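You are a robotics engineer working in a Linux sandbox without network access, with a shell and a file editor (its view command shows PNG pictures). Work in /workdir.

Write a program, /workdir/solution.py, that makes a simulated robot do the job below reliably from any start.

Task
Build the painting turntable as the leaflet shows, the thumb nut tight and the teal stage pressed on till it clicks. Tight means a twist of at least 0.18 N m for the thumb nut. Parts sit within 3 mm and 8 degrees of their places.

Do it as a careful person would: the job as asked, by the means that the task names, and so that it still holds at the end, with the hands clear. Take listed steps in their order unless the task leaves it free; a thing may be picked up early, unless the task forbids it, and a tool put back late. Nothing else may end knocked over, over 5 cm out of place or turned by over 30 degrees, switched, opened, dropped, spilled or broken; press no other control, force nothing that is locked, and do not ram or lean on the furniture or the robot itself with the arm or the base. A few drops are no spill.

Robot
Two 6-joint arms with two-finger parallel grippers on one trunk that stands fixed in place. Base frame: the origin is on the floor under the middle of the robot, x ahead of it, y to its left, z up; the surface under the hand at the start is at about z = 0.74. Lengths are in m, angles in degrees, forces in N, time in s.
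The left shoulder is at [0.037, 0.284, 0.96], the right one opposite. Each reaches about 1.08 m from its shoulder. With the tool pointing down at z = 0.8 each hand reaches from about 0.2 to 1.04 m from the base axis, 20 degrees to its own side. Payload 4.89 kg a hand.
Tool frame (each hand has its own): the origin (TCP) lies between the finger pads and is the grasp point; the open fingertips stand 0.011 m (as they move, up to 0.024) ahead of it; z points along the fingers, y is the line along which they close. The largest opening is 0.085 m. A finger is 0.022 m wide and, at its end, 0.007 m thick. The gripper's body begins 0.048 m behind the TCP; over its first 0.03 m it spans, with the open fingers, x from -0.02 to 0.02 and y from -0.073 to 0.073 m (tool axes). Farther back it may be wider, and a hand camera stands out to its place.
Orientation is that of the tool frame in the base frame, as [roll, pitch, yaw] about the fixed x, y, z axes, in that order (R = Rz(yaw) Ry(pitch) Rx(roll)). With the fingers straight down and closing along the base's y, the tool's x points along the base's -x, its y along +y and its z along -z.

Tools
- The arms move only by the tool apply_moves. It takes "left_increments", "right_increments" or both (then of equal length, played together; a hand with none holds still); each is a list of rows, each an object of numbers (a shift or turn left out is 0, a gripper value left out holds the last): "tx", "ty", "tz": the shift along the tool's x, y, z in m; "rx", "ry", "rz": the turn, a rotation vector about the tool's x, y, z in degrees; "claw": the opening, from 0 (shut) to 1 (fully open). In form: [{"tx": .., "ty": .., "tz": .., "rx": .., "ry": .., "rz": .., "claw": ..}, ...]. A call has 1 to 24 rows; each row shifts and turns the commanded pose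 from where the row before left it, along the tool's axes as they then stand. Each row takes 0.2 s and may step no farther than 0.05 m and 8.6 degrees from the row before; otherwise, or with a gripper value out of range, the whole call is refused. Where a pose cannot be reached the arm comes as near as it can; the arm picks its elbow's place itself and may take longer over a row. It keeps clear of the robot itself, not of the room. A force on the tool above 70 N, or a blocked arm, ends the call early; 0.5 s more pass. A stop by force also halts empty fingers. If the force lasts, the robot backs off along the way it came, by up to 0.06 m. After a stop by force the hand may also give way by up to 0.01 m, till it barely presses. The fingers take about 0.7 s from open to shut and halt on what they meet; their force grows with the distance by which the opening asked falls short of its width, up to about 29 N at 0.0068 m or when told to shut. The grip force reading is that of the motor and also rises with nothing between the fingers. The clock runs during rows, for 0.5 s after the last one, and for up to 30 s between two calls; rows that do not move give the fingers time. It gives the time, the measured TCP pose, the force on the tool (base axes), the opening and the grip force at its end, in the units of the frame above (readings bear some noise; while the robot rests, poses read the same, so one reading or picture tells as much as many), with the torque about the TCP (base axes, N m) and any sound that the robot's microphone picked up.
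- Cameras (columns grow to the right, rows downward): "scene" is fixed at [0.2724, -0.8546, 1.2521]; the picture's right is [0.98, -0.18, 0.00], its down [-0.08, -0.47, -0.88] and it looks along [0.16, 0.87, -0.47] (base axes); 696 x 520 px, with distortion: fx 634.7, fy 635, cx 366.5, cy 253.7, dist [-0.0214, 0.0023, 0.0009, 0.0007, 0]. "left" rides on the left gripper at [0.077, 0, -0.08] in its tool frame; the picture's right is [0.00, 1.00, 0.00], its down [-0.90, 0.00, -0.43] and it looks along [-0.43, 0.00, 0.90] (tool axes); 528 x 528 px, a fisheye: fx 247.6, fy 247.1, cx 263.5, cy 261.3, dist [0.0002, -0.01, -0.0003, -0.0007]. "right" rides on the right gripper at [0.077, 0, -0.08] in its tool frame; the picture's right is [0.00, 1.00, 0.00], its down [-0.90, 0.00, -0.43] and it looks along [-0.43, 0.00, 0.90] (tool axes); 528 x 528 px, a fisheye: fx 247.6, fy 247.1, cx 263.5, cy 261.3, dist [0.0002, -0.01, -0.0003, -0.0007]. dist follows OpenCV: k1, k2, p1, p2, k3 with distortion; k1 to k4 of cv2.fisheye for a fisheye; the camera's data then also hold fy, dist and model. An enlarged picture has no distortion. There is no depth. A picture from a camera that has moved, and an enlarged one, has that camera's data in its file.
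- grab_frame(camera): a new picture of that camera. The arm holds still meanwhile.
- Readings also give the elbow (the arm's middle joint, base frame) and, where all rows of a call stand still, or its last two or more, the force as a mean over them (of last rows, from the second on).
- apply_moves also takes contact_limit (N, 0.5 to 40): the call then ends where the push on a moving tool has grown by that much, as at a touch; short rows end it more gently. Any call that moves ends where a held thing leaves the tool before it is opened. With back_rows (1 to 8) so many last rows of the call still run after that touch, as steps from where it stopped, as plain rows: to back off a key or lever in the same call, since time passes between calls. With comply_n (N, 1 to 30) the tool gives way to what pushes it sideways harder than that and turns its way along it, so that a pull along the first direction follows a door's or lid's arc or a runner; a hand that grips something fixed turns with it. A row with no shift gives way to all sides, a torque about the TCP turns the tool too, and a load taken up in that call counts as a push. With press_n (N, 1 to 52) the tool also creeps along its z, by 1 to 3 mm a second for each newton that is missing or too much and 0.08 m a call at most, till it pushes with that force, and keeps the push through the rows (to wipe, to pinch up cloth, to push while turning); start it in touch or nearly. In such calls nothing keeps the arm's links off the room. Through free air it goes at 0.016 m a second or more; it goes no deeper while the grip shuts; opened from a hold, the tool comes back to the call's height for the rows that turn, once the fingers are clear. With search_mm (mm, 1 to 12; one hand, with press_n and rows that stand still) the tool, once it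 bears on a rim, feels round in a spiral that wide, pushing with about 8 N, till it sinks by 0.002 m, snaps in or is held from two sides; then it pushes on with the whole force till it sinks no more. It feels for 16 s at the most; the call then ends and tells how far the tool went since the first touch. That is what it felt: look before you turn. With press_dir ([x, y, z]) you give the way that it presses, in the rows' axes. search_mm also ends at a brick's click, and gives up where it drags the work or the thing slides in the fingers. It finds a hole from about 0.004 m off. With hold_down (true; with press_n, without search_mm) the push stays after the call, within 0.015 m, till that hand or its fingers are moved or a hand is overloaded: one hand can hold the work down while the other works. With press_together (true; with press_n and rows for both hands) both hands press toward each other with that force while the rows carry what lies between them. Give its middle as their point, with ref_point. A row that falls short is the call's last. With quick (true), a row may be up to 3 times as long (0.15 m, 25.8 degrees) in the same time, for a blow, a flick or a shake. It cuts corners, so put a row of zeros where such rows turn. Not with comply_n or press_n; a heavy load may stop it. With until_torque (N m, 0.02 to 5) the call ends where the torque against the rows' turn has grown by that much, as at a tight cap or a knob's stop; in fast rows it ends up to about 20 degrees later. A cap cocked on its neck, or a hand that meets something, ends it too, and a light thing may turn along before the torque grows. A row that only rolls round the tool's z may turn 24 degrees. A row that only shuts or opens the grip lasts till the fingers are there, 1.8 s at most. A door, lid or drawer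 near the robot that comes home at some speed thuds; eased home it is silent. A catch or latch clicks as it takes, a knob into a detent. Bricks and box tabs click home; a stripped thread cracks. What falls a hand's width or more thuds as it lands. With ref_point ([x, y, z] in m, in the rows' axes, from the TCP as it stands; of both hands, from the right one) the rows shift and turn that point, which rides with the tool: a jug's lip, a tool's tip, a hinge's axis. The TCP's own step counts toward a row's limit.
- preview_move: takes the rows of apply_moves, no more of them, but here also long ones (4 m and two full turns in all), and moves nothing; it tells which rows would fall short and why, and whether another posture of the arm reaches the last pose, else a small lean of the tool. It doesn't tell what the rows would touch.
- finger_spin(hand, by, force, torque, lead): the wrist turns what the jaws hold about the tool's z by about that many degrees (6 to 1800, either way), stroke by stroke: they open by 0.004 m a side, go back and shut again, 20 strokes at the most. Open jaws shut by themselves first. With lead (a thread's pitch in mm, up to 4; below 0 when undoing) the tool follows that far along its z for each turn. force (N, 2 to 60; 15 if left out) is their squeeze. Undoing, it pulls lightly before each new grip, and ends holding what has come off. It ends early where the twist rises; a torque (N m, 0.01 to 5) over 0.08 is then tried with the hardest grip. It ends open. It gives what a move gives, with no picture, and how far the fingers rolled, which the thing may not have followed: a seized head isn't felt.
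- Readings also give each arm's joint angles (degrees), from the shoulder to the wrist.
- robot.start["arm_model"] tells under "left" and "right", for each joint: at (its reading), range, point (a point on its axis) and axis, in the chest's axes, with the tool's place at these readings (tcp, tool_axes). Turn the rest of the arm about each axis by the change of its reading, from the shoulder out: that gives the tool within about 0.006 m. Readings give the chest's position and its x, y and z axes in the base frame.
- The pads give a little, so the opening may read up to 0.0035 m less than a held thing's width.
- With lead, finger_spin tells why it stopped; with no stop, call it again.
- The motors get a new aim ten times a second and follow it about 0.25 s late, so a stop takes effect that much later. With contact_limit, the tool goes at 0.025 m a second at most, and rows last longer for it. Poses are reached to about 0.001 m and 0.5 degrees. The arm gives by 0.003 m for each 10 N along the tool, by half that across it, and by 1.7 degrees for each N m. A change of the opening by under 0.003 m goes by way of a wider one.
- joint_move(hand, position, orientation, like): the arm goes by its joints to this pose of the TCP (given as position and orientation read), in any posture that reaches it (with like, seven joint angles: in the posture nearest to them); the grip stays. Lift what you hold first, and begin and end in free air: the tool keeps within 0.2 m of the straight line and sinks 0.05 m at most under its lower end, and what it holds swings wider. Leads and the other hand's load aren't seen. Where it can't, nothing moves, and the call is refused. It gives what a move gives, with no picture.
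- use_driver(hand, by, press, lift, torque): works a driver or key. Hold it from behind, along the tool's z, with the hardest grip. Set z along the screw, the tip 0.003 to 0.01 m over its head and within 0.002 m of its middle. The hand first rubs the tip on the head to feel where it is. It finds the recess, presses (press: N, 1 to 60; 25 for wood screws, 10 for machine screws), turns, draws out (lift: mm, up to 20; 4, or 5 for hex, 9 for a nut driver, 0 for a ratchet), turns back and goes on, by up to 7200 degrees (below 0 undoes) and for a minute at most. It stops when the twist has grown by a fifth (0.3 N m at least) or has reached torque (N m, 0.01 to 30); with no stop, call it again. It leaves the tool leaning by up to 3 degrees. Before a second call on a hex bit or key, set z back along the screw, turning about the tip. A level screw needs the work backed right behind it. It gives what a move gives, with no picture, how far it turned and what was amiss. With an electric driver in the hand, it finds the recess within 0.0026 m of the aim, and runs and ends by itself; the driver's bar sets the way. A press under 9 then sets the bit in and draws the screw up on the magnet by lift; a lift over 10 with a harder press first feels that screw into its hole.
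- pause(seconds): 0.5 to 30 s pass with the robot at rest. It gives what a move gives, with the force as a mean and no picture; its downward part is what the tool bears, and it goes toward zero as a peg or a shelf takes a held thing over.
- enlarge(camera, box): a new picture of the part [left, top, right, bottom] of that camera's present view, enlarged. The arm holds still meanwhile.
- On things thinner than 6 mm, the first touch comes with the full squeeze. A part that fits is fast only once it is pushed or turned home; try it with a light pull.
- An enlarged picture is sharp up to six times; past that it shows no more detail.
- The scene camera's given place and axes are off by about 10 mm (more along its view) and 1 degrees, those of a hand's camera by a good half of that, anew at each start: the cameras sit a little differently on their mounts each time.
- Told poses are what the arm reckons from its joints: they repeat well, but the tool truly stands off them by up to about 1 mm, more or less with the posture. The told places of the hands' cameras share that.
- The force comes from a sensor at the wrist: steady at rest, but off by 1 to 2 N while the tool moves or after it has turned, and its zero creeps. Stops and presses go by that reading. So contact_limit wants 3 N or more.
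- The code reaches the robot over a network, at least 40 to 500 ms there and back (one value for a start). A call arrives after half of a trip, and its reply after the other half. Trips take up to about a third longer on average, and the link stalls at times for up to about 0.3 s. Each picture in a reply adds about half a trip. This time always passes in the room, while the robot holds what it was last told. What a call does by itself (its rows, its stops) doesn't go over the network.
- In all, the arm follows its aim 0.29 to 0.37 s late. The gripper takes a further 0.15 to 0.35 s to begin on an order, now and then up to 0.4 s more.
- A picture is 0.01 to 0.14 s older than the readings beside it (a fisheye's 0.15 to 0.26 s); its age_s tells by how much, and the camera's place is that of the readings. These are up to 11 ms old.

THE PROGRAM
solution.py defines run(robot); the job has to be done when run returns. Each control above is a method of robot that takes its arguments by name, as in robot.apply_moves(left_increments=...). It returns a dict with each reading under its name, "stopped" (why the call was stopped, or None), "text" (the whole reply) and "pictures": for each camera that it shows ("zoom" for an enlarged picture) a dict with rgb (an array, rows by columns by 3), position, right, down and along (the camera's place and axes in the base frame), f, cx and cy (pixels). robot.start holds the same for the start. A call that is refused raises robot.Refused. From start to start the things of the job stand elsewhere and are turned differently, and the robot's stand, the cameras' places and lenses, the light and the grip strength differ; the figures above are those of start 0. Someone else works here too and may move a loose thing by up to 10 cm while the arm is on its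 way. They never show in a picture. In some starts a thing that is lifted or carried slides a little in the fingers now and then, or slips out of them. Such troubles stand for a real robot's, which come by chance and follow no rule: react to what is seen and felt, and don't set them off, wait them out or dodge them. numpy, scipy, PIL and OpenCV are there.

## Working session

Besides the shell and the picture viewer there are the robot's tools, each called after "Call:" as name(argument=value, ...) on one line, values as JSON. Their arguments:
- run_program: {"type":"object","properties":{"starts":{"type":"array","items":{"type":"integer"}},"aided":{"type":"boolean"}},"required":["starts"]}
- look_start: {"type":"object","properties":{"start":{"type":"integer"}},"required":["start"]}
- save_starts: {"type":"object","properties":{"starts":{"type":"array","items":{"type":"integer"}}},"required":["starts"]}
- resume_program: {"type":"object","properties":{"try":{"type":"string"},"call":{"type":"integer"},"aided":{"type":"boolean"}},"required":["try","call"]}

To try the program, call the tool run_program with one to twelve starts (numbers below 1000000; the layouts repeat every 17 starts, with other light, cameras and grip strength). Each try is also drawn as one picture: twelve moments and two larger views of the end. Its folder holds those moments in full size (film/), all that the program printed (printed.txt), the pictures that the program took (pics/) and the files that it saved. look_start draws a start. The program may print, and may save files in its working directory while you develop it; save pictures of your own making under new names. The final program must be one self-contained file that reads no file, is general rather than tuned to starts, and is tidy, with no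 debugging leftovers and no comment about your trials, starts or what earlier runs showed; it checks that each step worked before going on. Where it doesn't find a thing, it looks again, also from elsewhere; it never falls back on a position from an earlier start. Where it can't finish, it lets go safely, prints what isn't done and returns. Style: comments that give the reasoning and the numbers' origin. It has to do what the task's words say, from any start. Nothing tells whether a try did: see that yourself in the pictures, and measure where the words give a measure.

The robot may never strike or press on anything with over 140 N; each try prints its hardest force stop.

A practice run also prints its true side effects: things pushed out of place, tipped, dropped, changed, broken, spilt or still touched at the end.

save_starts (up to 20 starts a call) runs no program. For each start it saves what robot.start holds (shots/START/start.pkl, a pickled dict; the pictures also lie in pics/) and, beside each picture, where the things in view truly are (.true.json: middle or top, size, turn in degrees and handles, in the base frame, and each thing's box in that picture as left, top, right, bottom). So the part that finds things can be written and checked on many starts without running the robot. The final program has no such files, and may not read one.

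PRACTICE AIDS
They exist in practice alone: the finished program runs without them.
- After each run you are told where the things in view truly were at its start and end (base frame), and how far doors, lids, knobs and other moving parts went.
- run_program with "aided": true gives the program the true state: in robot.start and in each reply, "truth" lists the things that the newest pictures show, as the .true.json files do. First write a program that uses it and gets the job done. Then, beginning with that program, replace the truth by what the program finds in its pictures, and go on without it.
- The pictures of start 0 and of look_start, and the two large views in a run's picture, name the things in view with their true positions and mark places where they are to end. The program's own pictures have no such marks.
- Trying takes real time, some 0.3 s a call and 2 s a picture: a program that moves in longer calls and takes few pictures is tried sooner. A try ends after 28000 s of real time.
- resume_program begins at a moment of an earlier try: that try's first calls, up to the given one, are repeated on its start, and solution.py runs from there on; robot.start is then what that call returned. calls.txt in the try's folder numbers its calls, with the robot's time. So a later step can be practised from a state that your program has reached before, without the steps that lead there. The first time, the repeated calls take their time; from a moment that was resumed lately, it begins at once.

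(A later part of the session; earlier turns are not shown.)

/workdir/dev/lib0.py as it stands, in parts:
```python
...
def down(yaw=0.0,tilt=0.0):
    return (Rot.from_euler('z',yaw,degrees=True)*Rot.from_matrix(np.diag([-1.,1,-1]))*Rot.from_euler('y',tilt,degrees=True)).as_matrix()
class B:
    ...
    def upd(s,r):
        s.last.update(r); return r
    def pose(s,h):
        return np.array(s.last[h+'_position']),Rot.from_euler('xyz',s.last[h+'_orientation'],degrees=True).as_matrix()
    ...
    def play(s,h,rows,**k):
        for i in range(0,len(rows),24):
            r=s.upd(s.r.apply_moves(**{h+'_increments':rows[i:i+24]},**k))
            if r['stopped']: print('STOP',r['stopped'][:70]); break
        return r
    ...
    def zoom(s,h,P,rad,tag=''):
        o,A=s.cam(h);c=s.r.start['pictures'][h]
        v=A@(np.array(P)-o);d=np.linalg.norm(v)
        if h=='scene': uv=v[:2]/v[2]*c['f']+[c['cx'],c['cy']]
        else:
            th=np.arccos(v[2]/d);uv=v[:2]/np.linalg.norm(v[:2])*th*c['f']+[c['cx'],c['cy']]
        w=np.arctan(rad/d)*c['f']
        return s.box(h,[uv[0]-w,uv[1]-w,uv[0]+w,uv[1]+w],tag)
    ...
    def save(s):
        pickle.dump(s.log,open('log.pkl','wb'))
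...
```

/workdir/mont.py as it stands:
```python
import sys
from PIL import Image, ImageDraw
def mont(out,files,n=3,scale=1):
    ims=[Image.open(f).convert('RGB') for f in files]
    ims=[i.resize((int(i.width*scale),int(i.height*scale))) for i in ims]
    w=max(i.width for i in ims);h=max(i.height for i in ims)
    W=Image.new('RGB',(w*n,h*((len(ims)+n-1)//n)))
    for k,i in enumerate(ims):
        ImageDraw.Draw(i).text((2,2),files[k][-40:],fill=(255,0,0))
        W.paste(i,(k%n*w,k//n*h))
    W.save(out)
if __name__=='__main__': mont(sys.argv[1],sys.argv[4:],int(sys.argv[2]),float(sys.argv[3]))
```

View /workdir/m1.png

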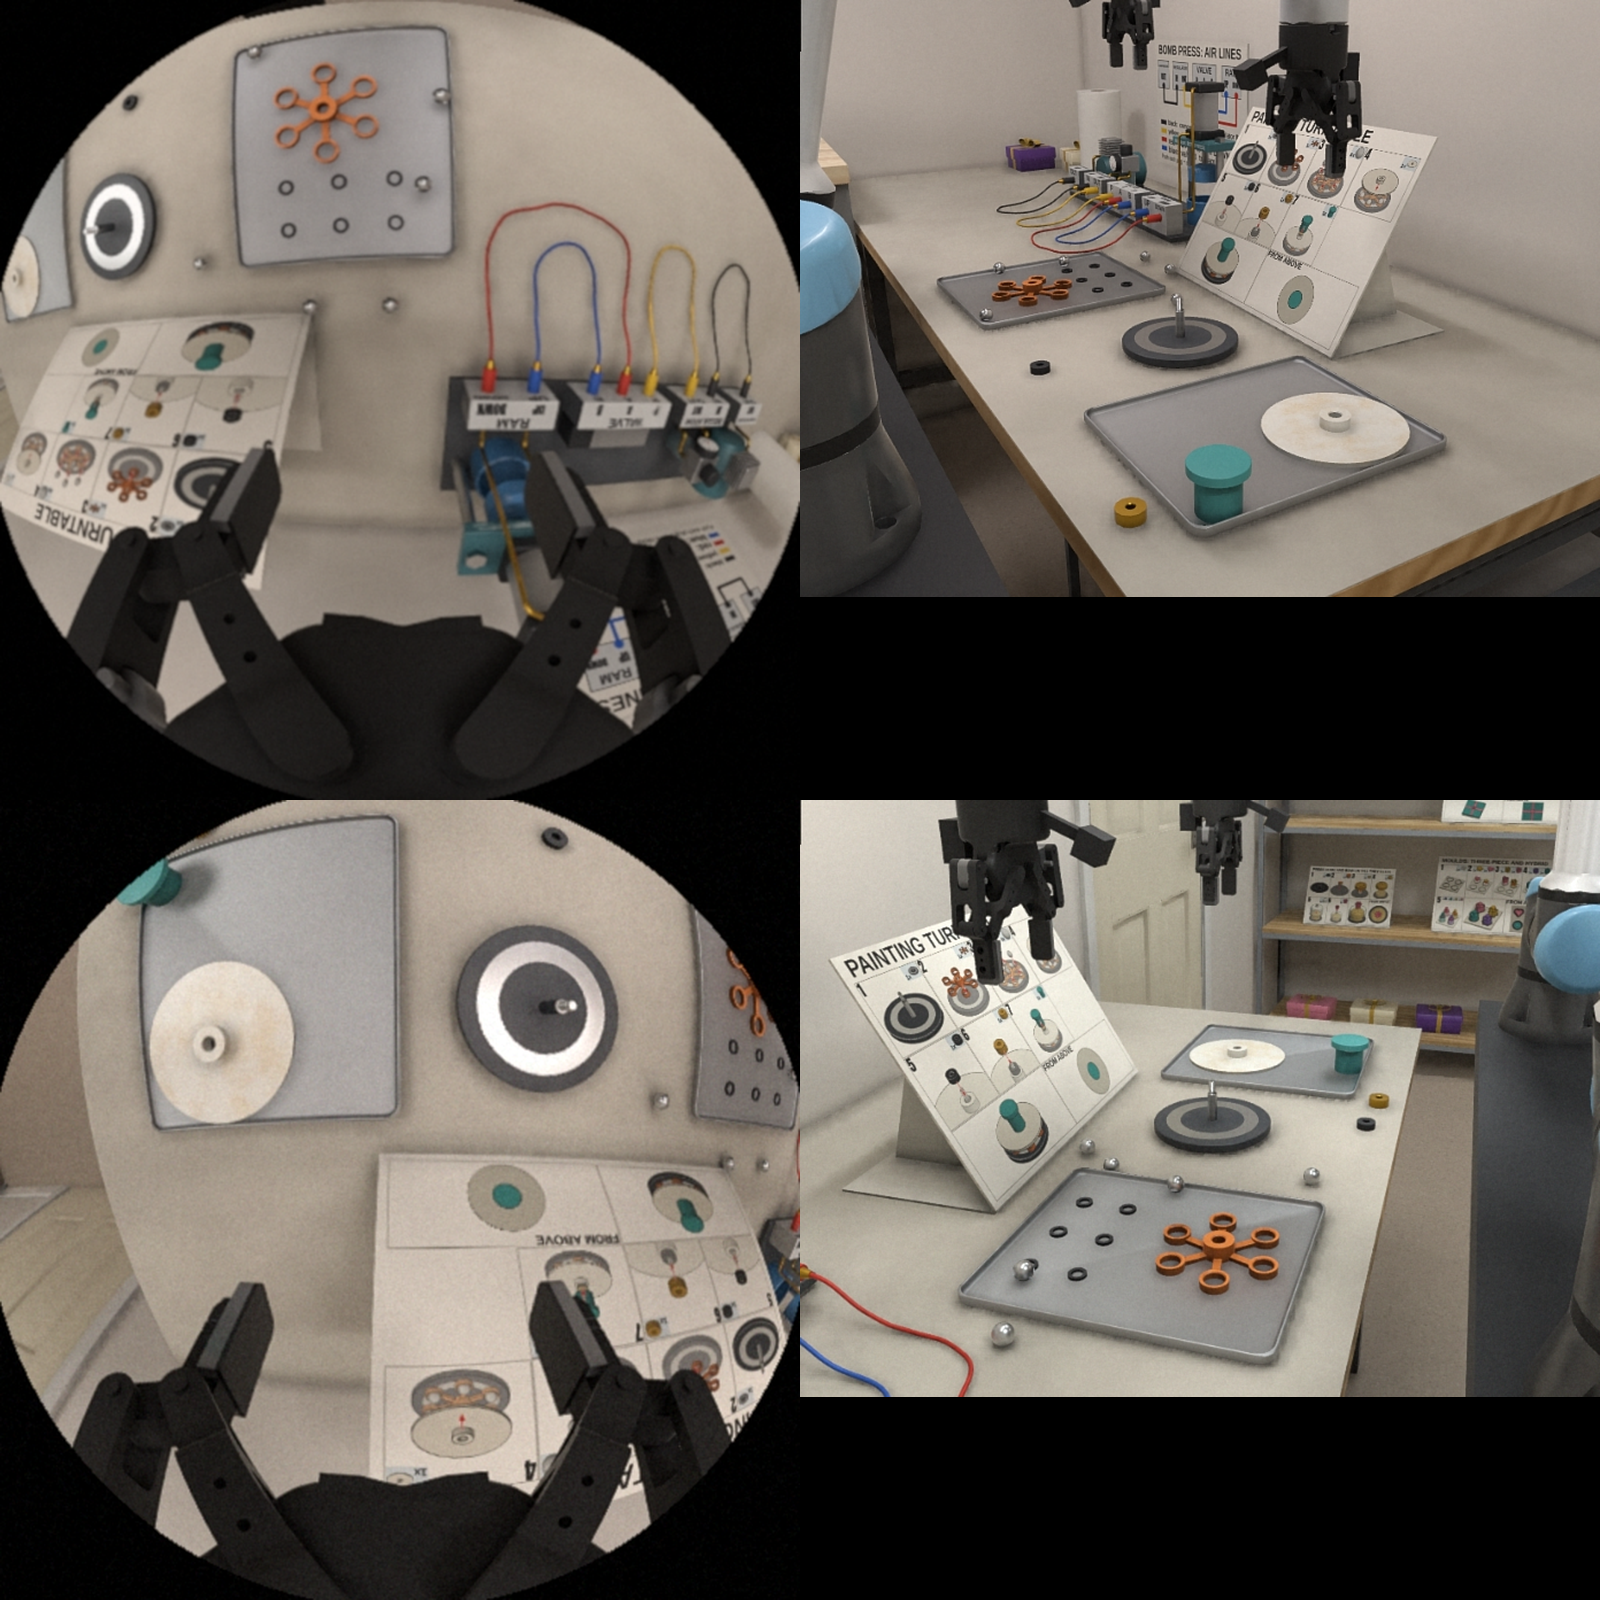

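```bash
cd /workdir && cp dev/lib0.py solution.py && cat >> solution.py <<'E'
def frame(b,h,tag):
    r=b.r.grab_frame(camera=h)
    b.log.append(dict(tag=tag,cam=h,box=None,pic=r['pictures'][h],truth=r.get('truth'),state={k:v for k,v in b.last.items() if k not in('pictures','truth','text','arm_model')}))
    return r
def both(b,pl,pr,yl=0,yr=0):
    A=b.rows('left',pl,down(yl),.049,8.5);C=b.rows('right',pr,down(yr),.049,8.5);n=max(len(A),len(C))+1
    b.upd(b.r.apply_moves(left_increments=A+[{'tx':0}]*(n-len(A)),right_increments=C+[{'tx':0}]*(n-len(C))))
    e=max(np.linalg.norm(b.pose('left')[0]-pl),np.linalg.norm(b.pose('right')[0]-pr))
    if e>.004 or b.last['stopped']: print('both short',e,b.last['stopped'])
def go(b,h,p,yaw=0,claw=None):
    rows=b.rows(h,p,down(yaw),.049,8.5)+[{'tx':0}]
    if claw: rows[0]['claw']=claw/.085
    b.play(h,rows)
    e=np.linalg.norm(b.pose(h)[0]-p)
    if e>.004: print('short',h,np.round(p,3),e)
def run(robot):
    t0=time.time()
    b=B(robot);seen={}
    def note(r):
        for t in r['truth']:
            if 'centre' in t:
                n=t['name'].split()[-1]
                seen[n if n!='ball' else (n,round(t['centre'][0],2),round(t['centre'][1],2))]=np.array(t['centre'])
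    both(b,[*b.pose('left')[0][:2],1.08],[*b.pose('right')[0][:2],1.08])
    for l,r in (((.70,.22),(.70,-.22)),((.46,.33),(.50,-.12)),((.52,.05),(.46,-.42))):
        both(b,[*l,1.08],[*r,1.08])
        for h in('left','right'): note(frame(b,h,'survey'))
    park={'left':[.42,.55,1.05],'right':[.42,-.55,1.05]}
    for h,o in(('left','right'),('right','left')):
        go(b,o,[*b.pose(o)[0][:2],1.06]);go(b,o,park[o])
        for dx,dy,z,yaw in((0,0,1.05,0),(0,0,.97,0),(-.05,0,.87,-90),(0,.06,.87,0),(-.05,0,.87,90),(0,0,.86,0)):
            c=seen['base']
            go(b,h,[c[0]+dx,c[1]+dy,z],yaw)
            note(b.zoom(h,[*c[:2],.754],.09,'cal'))
        names=['cage']+sorted([k for k in seen if k[0]=='ball'],key=lambda k:k[2]) if h=='left' else ['platter','collar','nut','stage']
        for k in names:
            n=k if isinstance(k,str) else 'ball';c=seen[k]
            p=b.pose(h)[0];x=min(p[0],c[0],seen['base'][0]+.05)
            w={'cage':.044,'ball':.034,'platter':.046,'collar':.038,'nut':.042,'stage':.07}[n]
            if p[0]>seen['base'][0]+.05: go(b,h,[x,p[1],.87])
            if c[0]>seen['base'][0]+.05: go(b,h,[x,c[1],.87],claw=w)
            go(b,h,[*c[:2],.87],claw=w)
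            if n!='ball' or len(b.log)%3==0: note(frame(b,h,n+'_frame'))
            note(b.zoom(h,c,.085 if n in('cage','platter') else .055,n+'_look'))
            c=seen[k]
            go(b,h,[*c[:2],.80 if n!='stage' else .825])
            note(b.zoom(h,c,{'cage':.075,'platter':.085,'stage':.05}.get(n,.028),n+'_hover'))
            go(b,h,[*c[:2],.87])
    b.save();print('real',time.time()-t0,'sim',b.last['time'])
E
```

```text
(no output)
```

Call:
run_program(starts=[26,24,28,18], aided=true)

```text
start 26: the program ran to its end; ended at 125 s after 110 calls; force stops 0; side effects: none; picture: runs/011_start26/film.png
truly, at the start (base frame, m): turntable base middle [0.516, -0.124, 0.774], turned 103.0 degrees; ball cage middle [0.419, 0.175, 0.752], turned 3.0 degrees; steel ball middle [0.51, 0.282, 0.753], turned -43.0 degrees; steel ball middle [0.586, 0.018, 0.749], turned 110.0 degrees; steel ball middle [0.324, 0.089, 0.753], turned -30.0 degrees; steel ball middle [0.648, 0.157, 0.749], turned 121.0 degrees; steel ball middle [0.647, 0.248, 0.749], turned 89.0 degrees; steel ball middle [0.405, 0.3, 0.753], turned 105.0 degrees; turntable platter middle [0.541, -0.408, 0.752], turned 105.0 degrees; spindle collar middle [0.334, -0.104, 0.744], turned 92.0 degrees; thumb nut middle [0.299, -0.436, 0.746], turned 66.0 degrees; painting stage middle [0.366, -0.469, 0.768], turned -79.0 degrees; platter pan middle [0.475, -0.369, 0.745], turned -90.0 degrees; red hose plug middle [0.722, 0.36, 0.785], turned -90.0 degrees; turntable leaflet middle [0.75, -0.054, 0.873], turned -91.0 degrees; bearing pan middle [0.451, 0.189, 0.745], turned -88.0 degrees
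truly, at the end (base frame, m): turntable base middle [0.516, -0.124, 0.774], turned 103.0 degrees; ball cage middle [0.419, 0.175, 0.752], turned 3.0 degrees; steel ball middle [0.51, 0.282, 0.753], turned -43.0 degrees; steel ball middle [0.586, 0.018, 0.749], turned 110.0 degrees; steel ball middle [0.324, 0.089, 0.753], turned -30.0 degrees; steel ball middle [0.648, 0.157, 0.749], turned 121.0 degrees; steel ball middle [0.647, 0.248, 0.749], turned 89.0 degrees; steel ball middle [0.405, 0.3, 0.753], turned 105.0 degrees; turntable platter middle [0.541, -0.408, 0.752], turned 105.0 degrees; spindle collar middle [0.334, -0.104, 0.744], turned 92.0 degrees; thumb nut middle [0.299, -0.436, 0.746], turned 66.0 degrees; painting stage middle [0.366, -0.469, 0.768], turned -79.0 degrees; platter pan middle [0.475, -0.369, 0.745], turned -90.0 degrees; red air hose middle [0.591, 0.45, 0.751]; yellow air hose middle [0.614, 0.625, 0.754]; blue air hose middle [0.626, 0.455, 0.755]
short right [ 0.299 -0.436  0.8  ] 0.034910600109422284
real 148.95105028152466 sim 125.4

start 24: the program ran to its end; ended at 154 s after 110 calls; force stops 0; side effects: none; picture: runs/011_start24/film.png
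truly, at the start (base frame, m): turntable base middle [0.486, -0.05, 0.774], turned 4.0 degrees; ball cage middle [0.394, 0.225, 0.752], turned -78.0 degrees; steel ball middle [0.553, 0.314, 0.753], turned 122.0 degrees; steel ball middle [0.336, 0.056, 0.749], turned -93.0 degrees; steel ball middle [0.562, 0.096, 0.749], turned -77.0 degrees; steel ball middle [0.528, 0.393, 0.749], turned -9.0 degrees; steel ball middle [0.474, 0.123, 0.753], turned -129.0 degrees; steel ball middle [0.61, 0.059, 0.749], turned -26.0 degrees; turntable platter middle [0.524, -0.305, 0.752], turned -90.0 degrees; spindle collar middle [0.297, -0.11, 0.744], turned -121.0 degrees; thumb nut middle [0.289, -0.188, 0.746], turned 80.0 degrees; painting stage middle [0.348, -0.302, 0.768], turned 15.0 degrees; red hose plug middle [0.722, 0.41, 0.785], turned -90.0 degrees; platter pan middle [0.469, -0.315, 0.745], turned -90.0 degrees; blue hose plug middle [0.722, 0.465, 0.785], turned -90.0 degrees; turntable leaflet middle [0.742, 0.009, 0.873], turned -89.0 degrees
truly, at the end (base frame, m): turntable base middle [0.486, -0.05, 0.774], turned 4.0 degrees; ball cage middle [0.394, 0.225, 0.752], turned -78.0 degrees; steel ball middle [0.553, 0.314, 0.753], turned 122.0 degrees; steel ball middle [0.336, 0.056, 0.749], turned -93.0 degrees; steel ball middle [0.562, 0.096, 0.749], turned -77.0 degrees; steel ball middle [0.528, 0.393, 0.749], turned -9.0 degrees; steel ball middle [0.474, 0.123, 0.753], turned -129.0 degrees; steel ball middle [0.61, 0.059, 0.749], turned -26.0 degrees; turntable platter middle [0.524, -0.305, 0.752], turned -90.0 degrees; spindle collar middle [0.297, -0.11, 0.744], turned -121.0 degrees; thumb nut middle [0.289, -0.188, 0.746], turned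 80.0 degrees; painting stage middle [0.348, -0.302, 0.768], turned 15.0 degrees; platter pan middle [0.469, -0.315, 0.745], turned -90.0 degrees; red air hose middle [0.591, 0.5, 0.751]; blue air hose middle [0.626, 0.505, 0.755]; yellow air hose middle [0.614, 0.675, 0.754]
real 164.50842595100403 sim 153.9

start 28: the program ran to its end; ended at 126 s after 106 calls; force stops 0; side effects: none; picture: runs/011_start28/film.png
truly, at the start (base frame, m): turntable base middle [0.737, -0.114, 0.774], turned 169.0 degrees; ball cage middle [0.626, 0.228, 0.752], turned -131.0 degrees; steel ball middle [0.665, 0.116, 0.753], turned -15.0 degrees; steel ball middle [0.764, 0.089, 0.753], turned 32.0 degrees; steel ball middle [0.756, 0.276, 0.753], turned 47.0 degrees; steel ball middle [0.932, 0.242, 0.749], turned 8.0 degrees; steel ball middle [0.735, 0.206, 0.753], turned -5.0 degrees; steel ball middle [0.648, 0.047, 0.749], turned 158.0 degrees; turntable platter middle [0.755, -0.322, 0.752], turned -167.0 degrees; spindle collar middle [0.536, -0.24, 0.744], turned 173.0 degrees; thumb nut middle [0.585, -0.072, 0.746], turned -83.0 degrees; painting stage middle [0.57, -0.169, 0.764], turned 76.0 degrees; bearing pan middle [0.704, 0.185, 0.745], turned -90.0 degrees; platter pan middle [0.719, -0.365, 0.745], turned -90.0 degrees; red air hose middle [0.841, 0.45, 0.751]
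truly, at the end (base frame, m): turntable base middle [0.737, -0.114, 0.774], turned 169.0 degrees; ball cage middle [0.626, 0.228, 0.752], turned -131.0 degrees; steel ball middle [0.665, 0.116, 0.753], turned -15.0 degrees; steel ball middle [0.764, 0.089, 0.753], turned 32.0 degrees; steel ball middle [0.756, 0.276, 0.753], turned 47.0 degrees; steel ball middle [0.932, 0.242, 0.749], turned 8.0 degrees; steel ball middle [0.735, 0.206, 0.753], turned -5.0 degrees; steel ball middle [0.648, 0.047, 0.749], turned 158.0 degrees; turntable platter middle [0.755, -0.322, 0.752], turned -167.0 degrees; spindle collar middle [0.536, -0.24, 0.744], turned 173.0 degrees; thumb nut middle [0.585, -0.072, 0.746], turned -83.0 degrees; painting stage middle [0.57, -0.169, 0.764], turned 76.0 degrees; platter pan middle [0.719, -0.365, 0.745], turned -90.0 degrees; bearing pan middle [0.704, 0.185, 0.745], turned -90.0 degrees; turntable leaflet middle [1.011, -0.065, 0.873], turned -83.0 degrees
short left [ 0.737 -0.114  1.05 ] 0.004276680956068617
real 146.70669984817505 sim 125.4

start 18: the program ran to its end; ended at 127 s after 107 calls; force stops 0; side effects: none; picture: runs/011_start18/film.png
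truly, at the start (base frame, m): turntable base middle [0.538, -0.037, 0.774], turned 180.0 degrees; ball cage middle [0.453, 0.273, 0.752], turned -146.0 degrees; steel ball middle [0.592, 0.328, 0.753], turned -45.0 degrees; steel ball middle [0.343, 0.065, 0.749], turned -42.0 degrees; steel ball middle [0.344, -0.018, 0.749], turned -18.0 degrees; steel ball middle [0.442, 0.076, 0.749], turned -97.0 degrees; steel ball middle [0.592, 0.307, 0.753], turned 91.0 degrees; steel ball middle [0.355, -0.071, 0.749], turned -158.0 degrees; turntable platter middle [0.574, -0.305, 0.752], turned -90.0 degrees; spindle collar middle [0.342, -0.143, 0.744], turned 45.0 degrees; thumb nut middle [0.561, -0.509, 0.746], turned -113.0 degrees; painting stage middle [0.413, -0.312, 0.768], turned 87.0 degrees; red hose plug middle [0.772, 0.41, 0.785], turned -90.0 degrees; bearing pan middle [0.515, 0.236, 0.745], turned -90.0 degrees; platter pan middle [0.519, -0.315, 0.745], turned -90.0 degrees; blue hose plug middle [0.772, 0.465, 0.785], turned -90.0 degrees
truly, at the end (base frame, m): turntable base middle [0.538, -0.037, 0.774], turned 180.0 degrees; ball cage middle [0.453, 0.273, 0.752], turned -146.0 degrees; steel ball middle [0.592, 0.328, 0.753], turned -45.0 degrees; steel ball middle [0.343, 0.065, 0.749], turned -42.0 degrees; steel ball middle [0.344, -0.018, 0.749], turned -18.0 degrees; steel ball middle [0.442, 0.076, 0.749], turned -97.0 degrees; steel ball middle [0.592, 0.307, 0.753], turned 91.0 degrees; steel ball middle [0.355, -0.071, 0.749], turned -158.0 degrees; turntable platter middle [0.574, -0.305, 0.752], turned -90.0 degrees; spindle collar middle [0.342, -0.143, 0.744], turned 45.0 degrees; thumb nut middle [0.561, -0.509, 0.746],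 turned -113.0 degrees; painting stage middle [0.413, -0.312, 0.768], turned 87.0 degrees; platter pan middle [0.519, -0.315, 0.745], turned -90.0 degrees; red air hose middle [0.641, 0.5, 0.751]; blue air hose middle [0.676, 0.505, 0.755]; yellow air hose middle [0.664, 0.675, 0.754]
real 146.2530553340912 sim 127.1
```

```bash
ls /workdir/runs
```

```text
002_start14
003_start14
004_start1
005_start14
006_start14
007_start14
008_start14
009_start14
010_start14
011_start18
011_start24
011_start26
011_start28
```

```bash
cd /workdir && cp solution.py dev/collect.py && python3 - <<'E'
import pickle
L=pickle.load(open('runs/011_start26/log.pkl','rb'))
for e in L:
    if e['tag'].startswith(('nut','stage')): print(e['tag'],e['state']['right_position'],e['state']['right_orientation'],e['state']['right_joint angles'],e['state']['stopped'])
E
cp dev/lib0.py solution.py && cat >> solution.py <<'E'
def run(robot):
    b=B(robot);h='right'
    b.go('left',[.42,.55,1.05]);b.go(h,[.42,-.42,1.0]);b.go(h,[.42,-.42,.88],down(0))
    out=open('prev.txt','w')
    def one(h,p,R):
        rows=b.rows(h,p,R,9,400)
        r=robot.preview_move(**{h+'_increments':rows})
        return r
    print(one(h,[.3,-.43,.77],down(0)))
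    for p in([.36,-.42],[.34,-.42],[.32,-.42],[.30,-.436],[.245,-.43],[.29,-.53],[.26,-.29],[.24,-.2],[.24,0]):
        for z in(.87,.765):
            for yaw,tilt in((0,0),(90,0),(-90,0),(170,0),(0,15),(0,30),(-40,30)):
                r=one(h,[*p,z],down(yaw,tilt))
                print(p,z,yaw,tilt,r['text'].replace('\n',' | ')[:400],file=out)
    out.close()
    print(robot.start['arm_model']['right'])
E
```

```text
nut_frame [0.2985, -0.4358, 0.8697] [180.0, 0.0, -180.0] [-37.8, -34.3, 0.0, 154.9, 120.6, 90.1, -37.9] None
nut_look [0.2985, -0.4358, 0.8697] [180.0, 0.0, -180.0] [-37.8, -34.3, 0.0, 154.9, 120.6, 90.1, -37.9] None
nut_hover [0.2995, -0.4367, 0.8349] [-179.9, 0.0, -180.0] [-37.8, -26.9, 0.0, 158.9, 132.0, 90.1, -37.8] None
stage_frame [0.3664, -0.4692, 0.8695] [179.7, 0.2, 180.0] [-35.0, -15.9, 0.0, 146.9, 130.9, 89.6, -35.0] None
stage_look [0.3664, -0.4692, 0.8695] [179.7, 0.2, 180.0] [-35.0, -15.9, 0.0, 146.9, 130.9, 89.6, -35.0] None
stage_hover [0.3659, -0.4687, 0.8253] [-179.9, -0.1, -180.0] [-34.6, -7.5, 0.0, 150.7, 143.2, 90.1, -34.6] None
```

Call:
run_program(starts=[25], aided=true)

```text
start 25: the program ran to its end; ended at 64 s after 130 calls; force stops 0; side effects: none; picture: runs/012_start25/film.png
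truly, at the start (base frame, m): turntable base middle [0.329, -0.033, 0.774], turned 137.0 degrees; ball cage middle [0.355, 0.289, 0.752], turned -81.0 degrees; steel ball middle [0.481, 0.341, 0.753], turned 107.0 degrees; steel ball middle [0.622, 0.3, 0.749], turned 160.0 degrees; steel ball middle [0.467, 0.009, 0.749], turned 136.0 degrees; steel ball middle [0.421, 0.149, 0.753], turned -138.0 degrees; steel ball middle [0.509, 0.022, 0.749], turned -65.0 degrees; steel ball middle [0.237, 0.17, 0.749], turned -15.0 degrees; turntable platter middle [0.442, -0.276, 0.752], turned -178.0 degrees; spindle collar middle [0.28, -0.168, 0.744], turned 101.0 degrees; thumb nut middle [0.245, -0.43, 0.746], turned -89.0 degrees; painting stage middle [0.349, -0.478, 0.764], turned -128.0 degrees; turntable leaflet middle [0.723, 0.026, 0.873], turned -77.0 degrees; bearing pan middle [0.405, 0.235, 0.745], turned -90.0 degrees; platter pan middle [0.419, -0.315, 0.745], turned -90.0 degrees; red hose plug middle [0.672, 0.41, 0.785], turned -90.0 degrees
truly, at the end (base frame, m): turntable base middle [0.329, -0.033, 0.774], turned 137.0 degrees; ball cage middle [0.355, 0.289, 0.752], turned -81.0 degrees; steel ball middle [0.481, 0.341, 0.753], turned 107.0 degrees; steel ball middle [0.622, 0.3, 0.749], turned 160.0 degrees; steel ball middle [0.467, 0.009, 0.749], turned 136.0 degrees; steel ball middle [0.421, 0.149, 0.753], turned -138.0 degrees; steel ball middle [0.509, 0.022, 0.749], turned -65.0 degrees; steel ball middle [0.237, 0.17, 0.749], turned -15.0 degrees; turntable platter middle [0.442, -0.276, 0.752], turned -178.0 degrees; spindle collar middle [0.28, -0.168, 0.744], turned 101.0 degrees; thumb nut middle [0.245, -0.43, 0.746], turned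 -89.0 degrees; painting stage middle [0.349, -0.478, 0.764], turned -128.0 degrees; platter pan middle [0.419, -0.315, 0.745], turned -90.0 degrees; red air hose middle [0.541, 0.5, 0.751]; blue air hose middle [0.576, 0.505, 0.755]; yellow air hose middle [0.564, 0.675, 0.754]
, 0.749], 'size': [0.019, 0.019, 0.019], 'yaw': 136.0, 'tilt': 0, 'foot_top_z': [0.74, 0.759]}, {'name': 'steel ball', 'centre': [0.421, 0.149, 0.753], 'size': [0.019, 0.019, 0.019], 'yaw': -138.0, 'tilt': 0, 'foot_top_z': [0.744, 0.763]}, {'name': 'steel ball', 'centre': [0.509, 0.022, 0.749], 'size': [0.019, 0.019, 0.019], 'yaw': -65.0, 'tilt': 0, 'foot_top_z': [0.74, 0.759]}, {'name': 'steel ball', 'centre': [0.237, 0.17, 0.749], 'size': [0.019, 0.019, 0.019], 'yaw': -15.0, 'tilt': 0, 'foot_top_z': [0.74, 0.759]}, {'name': 'turntable platter', 'centre': [0.442, -0.276, 0.752], 'size': [0.15, 0.15, 0.017], 'yaw': -178.0, 'tilt': 0, 'foot_top_z': [0.744, 0.761]}, {'name': 'spindle collar', 'centre': [0.28, -0.168, 0.744], 'size': [0.024, 0.024, 0.009], 'yaw': 101.0, 'tilt': 0, 'foot_top_z': [0.74, 0.749]}, {'name': 'thumb nut', 'centre': [0.245, -0.43, 0.746], 'size': [0.028, 0.028, 0.012], 'yaw': -89.0, 'tilt': 0, 'foot_top_z': [0.74, 0.752]}, {'name': 'painting stage', 'centre': [0.349, -0.478, 0.764], 'size': [0.056, 0.056, 0.048], 'yaw': -128.0, 'tilt': 0, 'foot_top_z': [0.74, 0.788]}, {'name': 'platter pan', 'centre': [0.419, -0.315, 0.745], 'size': [0.25, 0.29, 0.011], 'yaw': -90.0, 'tilt': 0, 'foot_top_z': [0.74, 0.751]}, {'name': 'red air hose', 'centre': [0.541, 0.5, 0.751], 'corners': [[0.494, 0.582, 0.742], [0.489, 0.425, 0.742], [0.649, 0.41, 0.785], [0.649, 0.59, 0.785]], 'top_z': 0.785}, {'name': 'blue air hose', 'centre': [0.576, 0.505, 0.755], 'corners': [[0.521, 0.528, 0.742], [0.524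, 0.478, 0.742], [0.649, 0.465, 0.785], [0.649, 0.545, 0.785]], 'top_z': 0.785}, {'name': 'yellow air hose', 'centre': [0.564, 0.675, 0.754], 'corners': [[0.503, 0.706, 0.742], [0.498, 0.647, 0.742], [0.649, 0.635, 0.785], [0.649, 0.715, 0.785]], 'top_z': 0.785}], 'pictures': {}}
{'at': [5.74, 21.4, 0.0, 85.57, 106.92, 89.98, 5.77], 'range': [[-170.0, 170.0], [-95.0, 112.0], [0.0, 0.0], [2.0, 164.0], [-66.0, 273.0], [-170.0, 170.0], [-175.0, 175.0]], 'point': [[0.06, -0.42, 0.0], [0.0462, -0.2827, 0.0], [0.0462, -0.2827, 0.0], [0.2136, -0.3975, 0.3957], [0.5867, -0.36, 0.2813], [0.574, -0.2337, 0.2813], [0.6734, -0.2236, 0.1812]], 'axis': [[0.0, 0.0, 1.0], [-0.1, 0.995, 0.0], [0.0, 0.0, 0.0], [-0.1, 0.995, 0.0], [0.1, -0.995, 0.0], [-0.995, -0.1, 0.0009], [-0.0009, 0.0003, -1.0]], 'slides': [False, False, False, False, False, False, False], 'tcp': [0.6732, -0.2236, 0.0392], 'tool_axes': [[-1.0, 0.0005, 0.0009], [0.0005, 1.0, 0.0003], [-0.0009, 0.0003, -1.0]]}
```

```bash
cd /workdir && cut -c1-330 runs/012_start25/prev.txt | sed -n '1,2p;43,70p'
```

```text
[0.36, -0.42] 0.87 0 0 every row is in reach
[0.36, -0.42] 0.87 90 0 every row is in reach
[0.3, -0.436] 0.87 0 0 every row is in reach
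[0.3, -0.436] 0.87 90 0 every row is in reach
[0.3, -0.436] 0.87 -90 0 every row is in reach
[0.3, -0.436] 0.87 170 0 right hand would fall short: row 1 (row 1: joint 6 at its end (1 is at the shoulder); short by 0.021 m and 28.0 degrees; another posture of the arm reaches the last pose)
[0.3, -0.436] 0.87 0 15 every row is in reach
[0.3, -0.436] 0.87 0 30 every row is in reach
[0.3, -0.436] 0.87 -40 30 every row is in reach
[0.3, -0.436] 0.765 0 0 right hand would fall short: row 1 (row 1: the arm would meet the robot's body; short by 0.038 m and 0.0 degrees; another posture of the arm reaches the last pose)
[0.3, -0.436] 0.765 90 0 right hand would fall short: row 1 (row 1: the arm would meet the robot's body; short by 0.038 m and 20.0 degrees; another posture of the arm reaches the last pose)
[0.3, -0.436] 0.765 -90 0 right hand would fall short: row 1 (row 1: the arm would meet the robot's body; short by 0.037 m and 20.0 degrees; another posture of the arm reaches the last pose)
[0.3, -0.436] 0.765 170 0 right hand would fall short: row 1 (row 1: the arm would meet the robot's body; short by 0.038 m and 38.0 degrees; another posture of the arm reaches the last pose)
[0.3, -0.436] 0.765 0 15 every row is in reach
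[0.3, -0.436] 0.765 0 30 every row is in reach
[0.3, -0.436] 0.765 -40 30 every row is in reach
[0.245, -0.43] 0.87 0 0 right hand would fall short: row 1 (row 1: the arm would meet the robot's body; short by 0.01 m and 0.0 degrees; no clear posture reaches the last pose from here; it does with the tool turned by [-11.0, 11.0, 0.0] degrees about the base axes)
[0.245, -0.43] 0.87 90 0 right hand would fall short: row 1 (row 1: the arm would meet the robot's body; short by 0.007 m and 4.0 degrees; no clear posture reaches the last pose from here; it does with the tool turned by [-11.0, 11.0, 0.0] degrees about the base axes)
[0.245, -0.43] 0.87 -90 0 right hand would fall short: row 1 (row 1: the arm would meet the robot's body; short by 0.024 m and 12.0 degrees; no clear posture reaches the last pose from here; it does with the tool turned by [0.0, 15.0, 0.0] degrees about the base axes)
[0.245, -0.43] 0.87 170 0 right hand would fall short: row 1 (row 1: joint 6 at its end (1 is at the shoulder); short by 0.035 m and 34.0 degrees; no clear posture reaches the last pose from here; it does with the tool turned by [-9.0, 12.0, 0.0] degrees about the base axes)
[0.245, -0.43] 0.87 0 15 every row is in reach
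[0.245, -0.43] 0.87 0 30 every row is in reach
[0.245, -0.43] 0.87 -40 30 every row is in reach
[0.245, -0.43] 0.765 0 0 right hand would fall short: row 1 (row 1: the arm would meet the robot's body; short by 0.087 m and 0.0 degrees; no clear posture reaches the last pose from here; it does with the tool turned by [-11.0, 11.0, 0.0] degrees about the base axes)
[0.245, -0.43] 0.765 90 0 right hand would fall short: row 1 (row 1: the arm would meet the robot's body; short by 0.087 m and 37.0 degrees; another posture of the arm reaches the last pose)
[0.245, -0.43] 0.765 -90 0 right hand would fall short: row 1 (row 1: the arm would meet the robot's body; short by 0.087 m and 37.0 degrees; another posture of the arm reaches the last pose)
[0.245, -0.43] 0.765 170 0 right hand would fall short: row 1 (row 1: the arm would meet the robot's body; short by 0.087 m and 71.0 degrees; another posture of the arm reaches the last pose)
[0.245, -0.43] 0.765 0 15 right hand would fall short: row 1 (row 1: the arm would meet the robot's body; short by 0.034 m and 2.0 degrees; no clear posture reaches the last pose from here; it does with the tool turned by [-10.0, 11.0, 3.0] degrees about the base axes)
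[0.245, -0.43] 0.765 0 30 every row is in reach
[0.245, -0.43] 0.765 -40 30 every row is in reach
```

```bash
cd /workdir && python3 - <<'E'
import re
cur=None
for l in open('runs/012_start25/prev.txt'):
    m=re.match(r'(\[.*?\] \S+) (\S+) (\S+) (.*)',l)
    k,y,t,x=m.groups()
    if k!=cur: print('\n',k,end=': ');cur=k
    s='ok' if 'every row' in x else ('body' if 'body' in x else 'j6' if 'joint 6' in x else x[40:70])+re.search(r'short by (\S+)',x).group(1)+('*' if 'another posture' in x else '')
    print(f'y{y}t{t} {s}',end=' | ')
E
head -c 1500 runs/012_start25/printed.txt; python3 mont.py m1.png 2 1 shots/8/pics/*scene.png runs/011_start26/film/$(ls runs/011_start26/film | sed -n 11p) shots/13/pics/*scene.png shots/16/pics/*scene.png; ls runs/011_start26/film
```

```text
 [0.36, -0.42] 0.87: y0t0 ok | y90t0 ok | y-90t0 ok | y170t0 j60.008* | y0t15 ok | y0t30 ok | y-40t30 ok | 
 [0.36, -0.42] 0.765: y0t0 ok | y90t0 ok | y-90t0 ok | y170t0 j60.016* | y0t15 ok | y0t30 ok | y-40t30 ok | 
 [0.34, -0.42] 0.87: y0t0 ok | y90t0 ok | y-90t0 ok | y170t0 j60.011* | y0t15 ok | y0t30 ok | y-40t30 ok | 
 [0.34, -0.42] 0.765: y0t0 ok | y90t0 ok | y-90t0 ok | y170t0 j60.018* | y0t15 ok | y0t30 ok | y-40t30 ok | 
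 [0.32, -0.42] 0.87: y0t0 ok | y90t0 ok | y-90t0 ok | y170t0 j60.015* | y0t15 ok | y0t30 ok | y-40t30 ok | 
 [0.32, -0.42] 0.765: y0t0 body0.017 | y90t0 body0.017 | y-90t0 body0.017 | y170t0 j60.021 | y0t15 ok | y0t30 ok | y-40t30 ok | 
 [0.3, -0.436] 0.87: y0t0 ok | y90t0 ok | y-90t0 ok | y170t0 j60.021* | y0t15 ok | y0t30 ok | y-40t30 ok | 
 [0.3, -0.436] 0.765: y0t0 body0.038* | y90t0 body0.038* | y-90t0 body0.037* | y170t0 body0.038* | y0t15 ok | y0t30 ok | y-40t30 ok | 
 [0.245, -0.43] 0.87: y0t0 body0.01 | y90t0 body0.007 | y-90t0 body0.024 | y170t0 j60.035 | y0t15 ok | y0t30 ok | y-40t30 ok | 
 [0.245, -0.43] 0.765: y0t0 body0.087 | y90t0 body0.087* | y-90t0 body0.087* | y170t0 body0.087* | y0t15 body0.034 | y0t30 ok | y-40t30 ok | 
 [0.29, -0.53] 0.87: y0t0 ok | y90t0 ok | y-90t0 ok | y170t0 j60.042* | y0t15 ok | y0t30 ok | y-40t30 ok | 
 [0.29, -0.53] 0.765: y0t0 body0.037 | y90t0 body0.037 | y-90t0 body0.037 | y170t0 j60.05 | y0t15 ok | y0t30 ok | y-40t30 ok | 
 [0.26, -0.29] 0.87: y0t0 ok | y90t0 ok | y-90t0 ok | y170t0 ok | y0t15 ok | y0t30 ok | y-40t30 ok | 
 [0.26, -0.29] 0.765: y0t0 body0.071 | y90t0 body0.071* | y-90t0 body0.071* | y170t0 body0.071* | y0t15 ok | y0t30 ok | y-40t30 ok | 
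 [0.24, -0.2] 0.87: y0t0 ok | y90t0 ok | y-90t0 ok | y170t0 ok | y0t15 ok | y0t30 ok | y-40t30 ok | 
 [0.24, -0.2] 0.765: y0t0 ok | y90t0 ok | y-90t0 ok | y170t0 ok | y0t15 ok | y0t30 ok | y-40t30 ok | 
 [0.24, 0] 0.87: y0t0 ok | y90t0 ok | y-90t0 ok | y170t0 ok | y0t15 ok | y0t30 ok | y-40t30 ok | 
 [0.24, 0] 0.765: y0t0 ok | y90t0 ok | y-90t0 ok | y170t0 ok | y0t15 ok | y0t30 ok | y-40t30 ok | go [0.42 0.55 1.05] t 2.9 [0.4194, 0.5498, 1.0502] [-179.8, 0.1, 180.0] F [-0.1, -0.5, -0.3] T [0.08, 0.0, 0.0] op 0.0851 0.1
go [ 0.42 -0.42  1.  ] t 5.8 [0.42, -0.4192, 0.9995] [179.8, 0.1, 180.0] F [0.5, -0.1, 0.0] T [0.01, 0.11, 0.0] op 0.0851 0.1
go [ 0.42 -0.42  0.88] t 7.5 [0.4198, -0.4205, 0.881] [-179.9, -0.2, -180.0] F [0.2, -0.1, 0.1] T [0.0, 0.05, 0.03] op 0.0851 0.0
{'stopped': None, 'text': "right hand would fall short: row 1 (row 1: the arm would meet the robot's body; short by 0.036 m and 0.0 degrees; another posture of the arm reaches the last pose)", 'right hand would fall short': "row 1 (row 1: the arm would meet the robot's body; short by 0.036 m and 0.0 degrees; another posture of the arm reaches the last pose)", 'truth': [{'name': 'turntable base', 'centre': [0.329, -0.033, 0.774], 'size': [0.15, 0.15, 0.069], 'yaw': 137.0, 'tilt': 0, 'foot_top_z': [0.74, 0.809]}, {'name': 'ball cage', 'centre': [0.355, 0.289, 0.752], 'size': [0.127, 0.113, 0.017], 'yaw': -81.0, 'tilt': 0, 'foot_top_z': [0.744, 0.761]}, {'name': 'steel ball', 'centre': [0.481, 0.341, 0.753], 'size': [0.019, 0.019, 0.019], 'yaw': 107.0, 'tilt': 0, 'foot_top_z': [0.744, 0.763]}, {'name': 'steel ball', 'centre': [0.622, 0.3, 0.749], 'size': [0.019, 0.019, 0.019], 'yaw': 160.0, 'tilt': 0, 'foot_top_z': [0.74, 0.759]}, {'name': 'steel ball', 'centre': [0.467, 0.009, 0.749], 'size': [0.019, 0.019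, 0.019], 'yaw': 136.0, 'tilt': 0, 'foot_top_z': [0.74, 0.759]}, {'name': 'steel ball', 'centre': [00_0s.png
01_12s.png
02_27s.png
03_39s.png
04_50s.png
05_61s.png
06_66s.png
07_78s.png
08_91s.png
09_105s.png
10_117s.png
11_125s.png
```

View /workdir/m1.png

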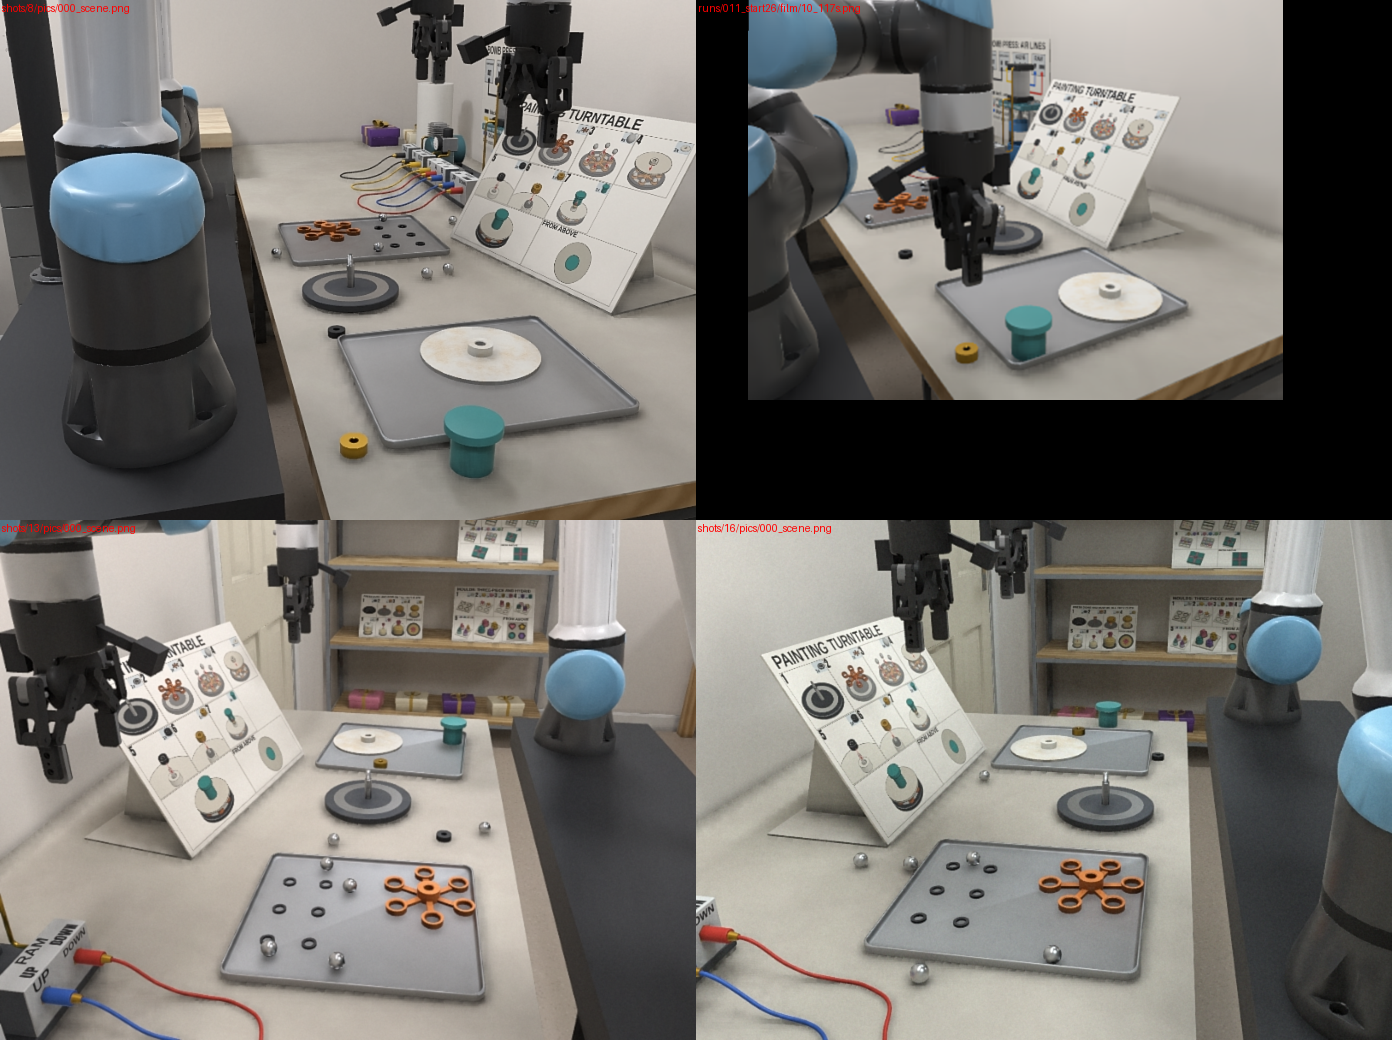

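```bash
cd /workdir && cp dev/collect.py solution.py
```

```text
(no output)
```

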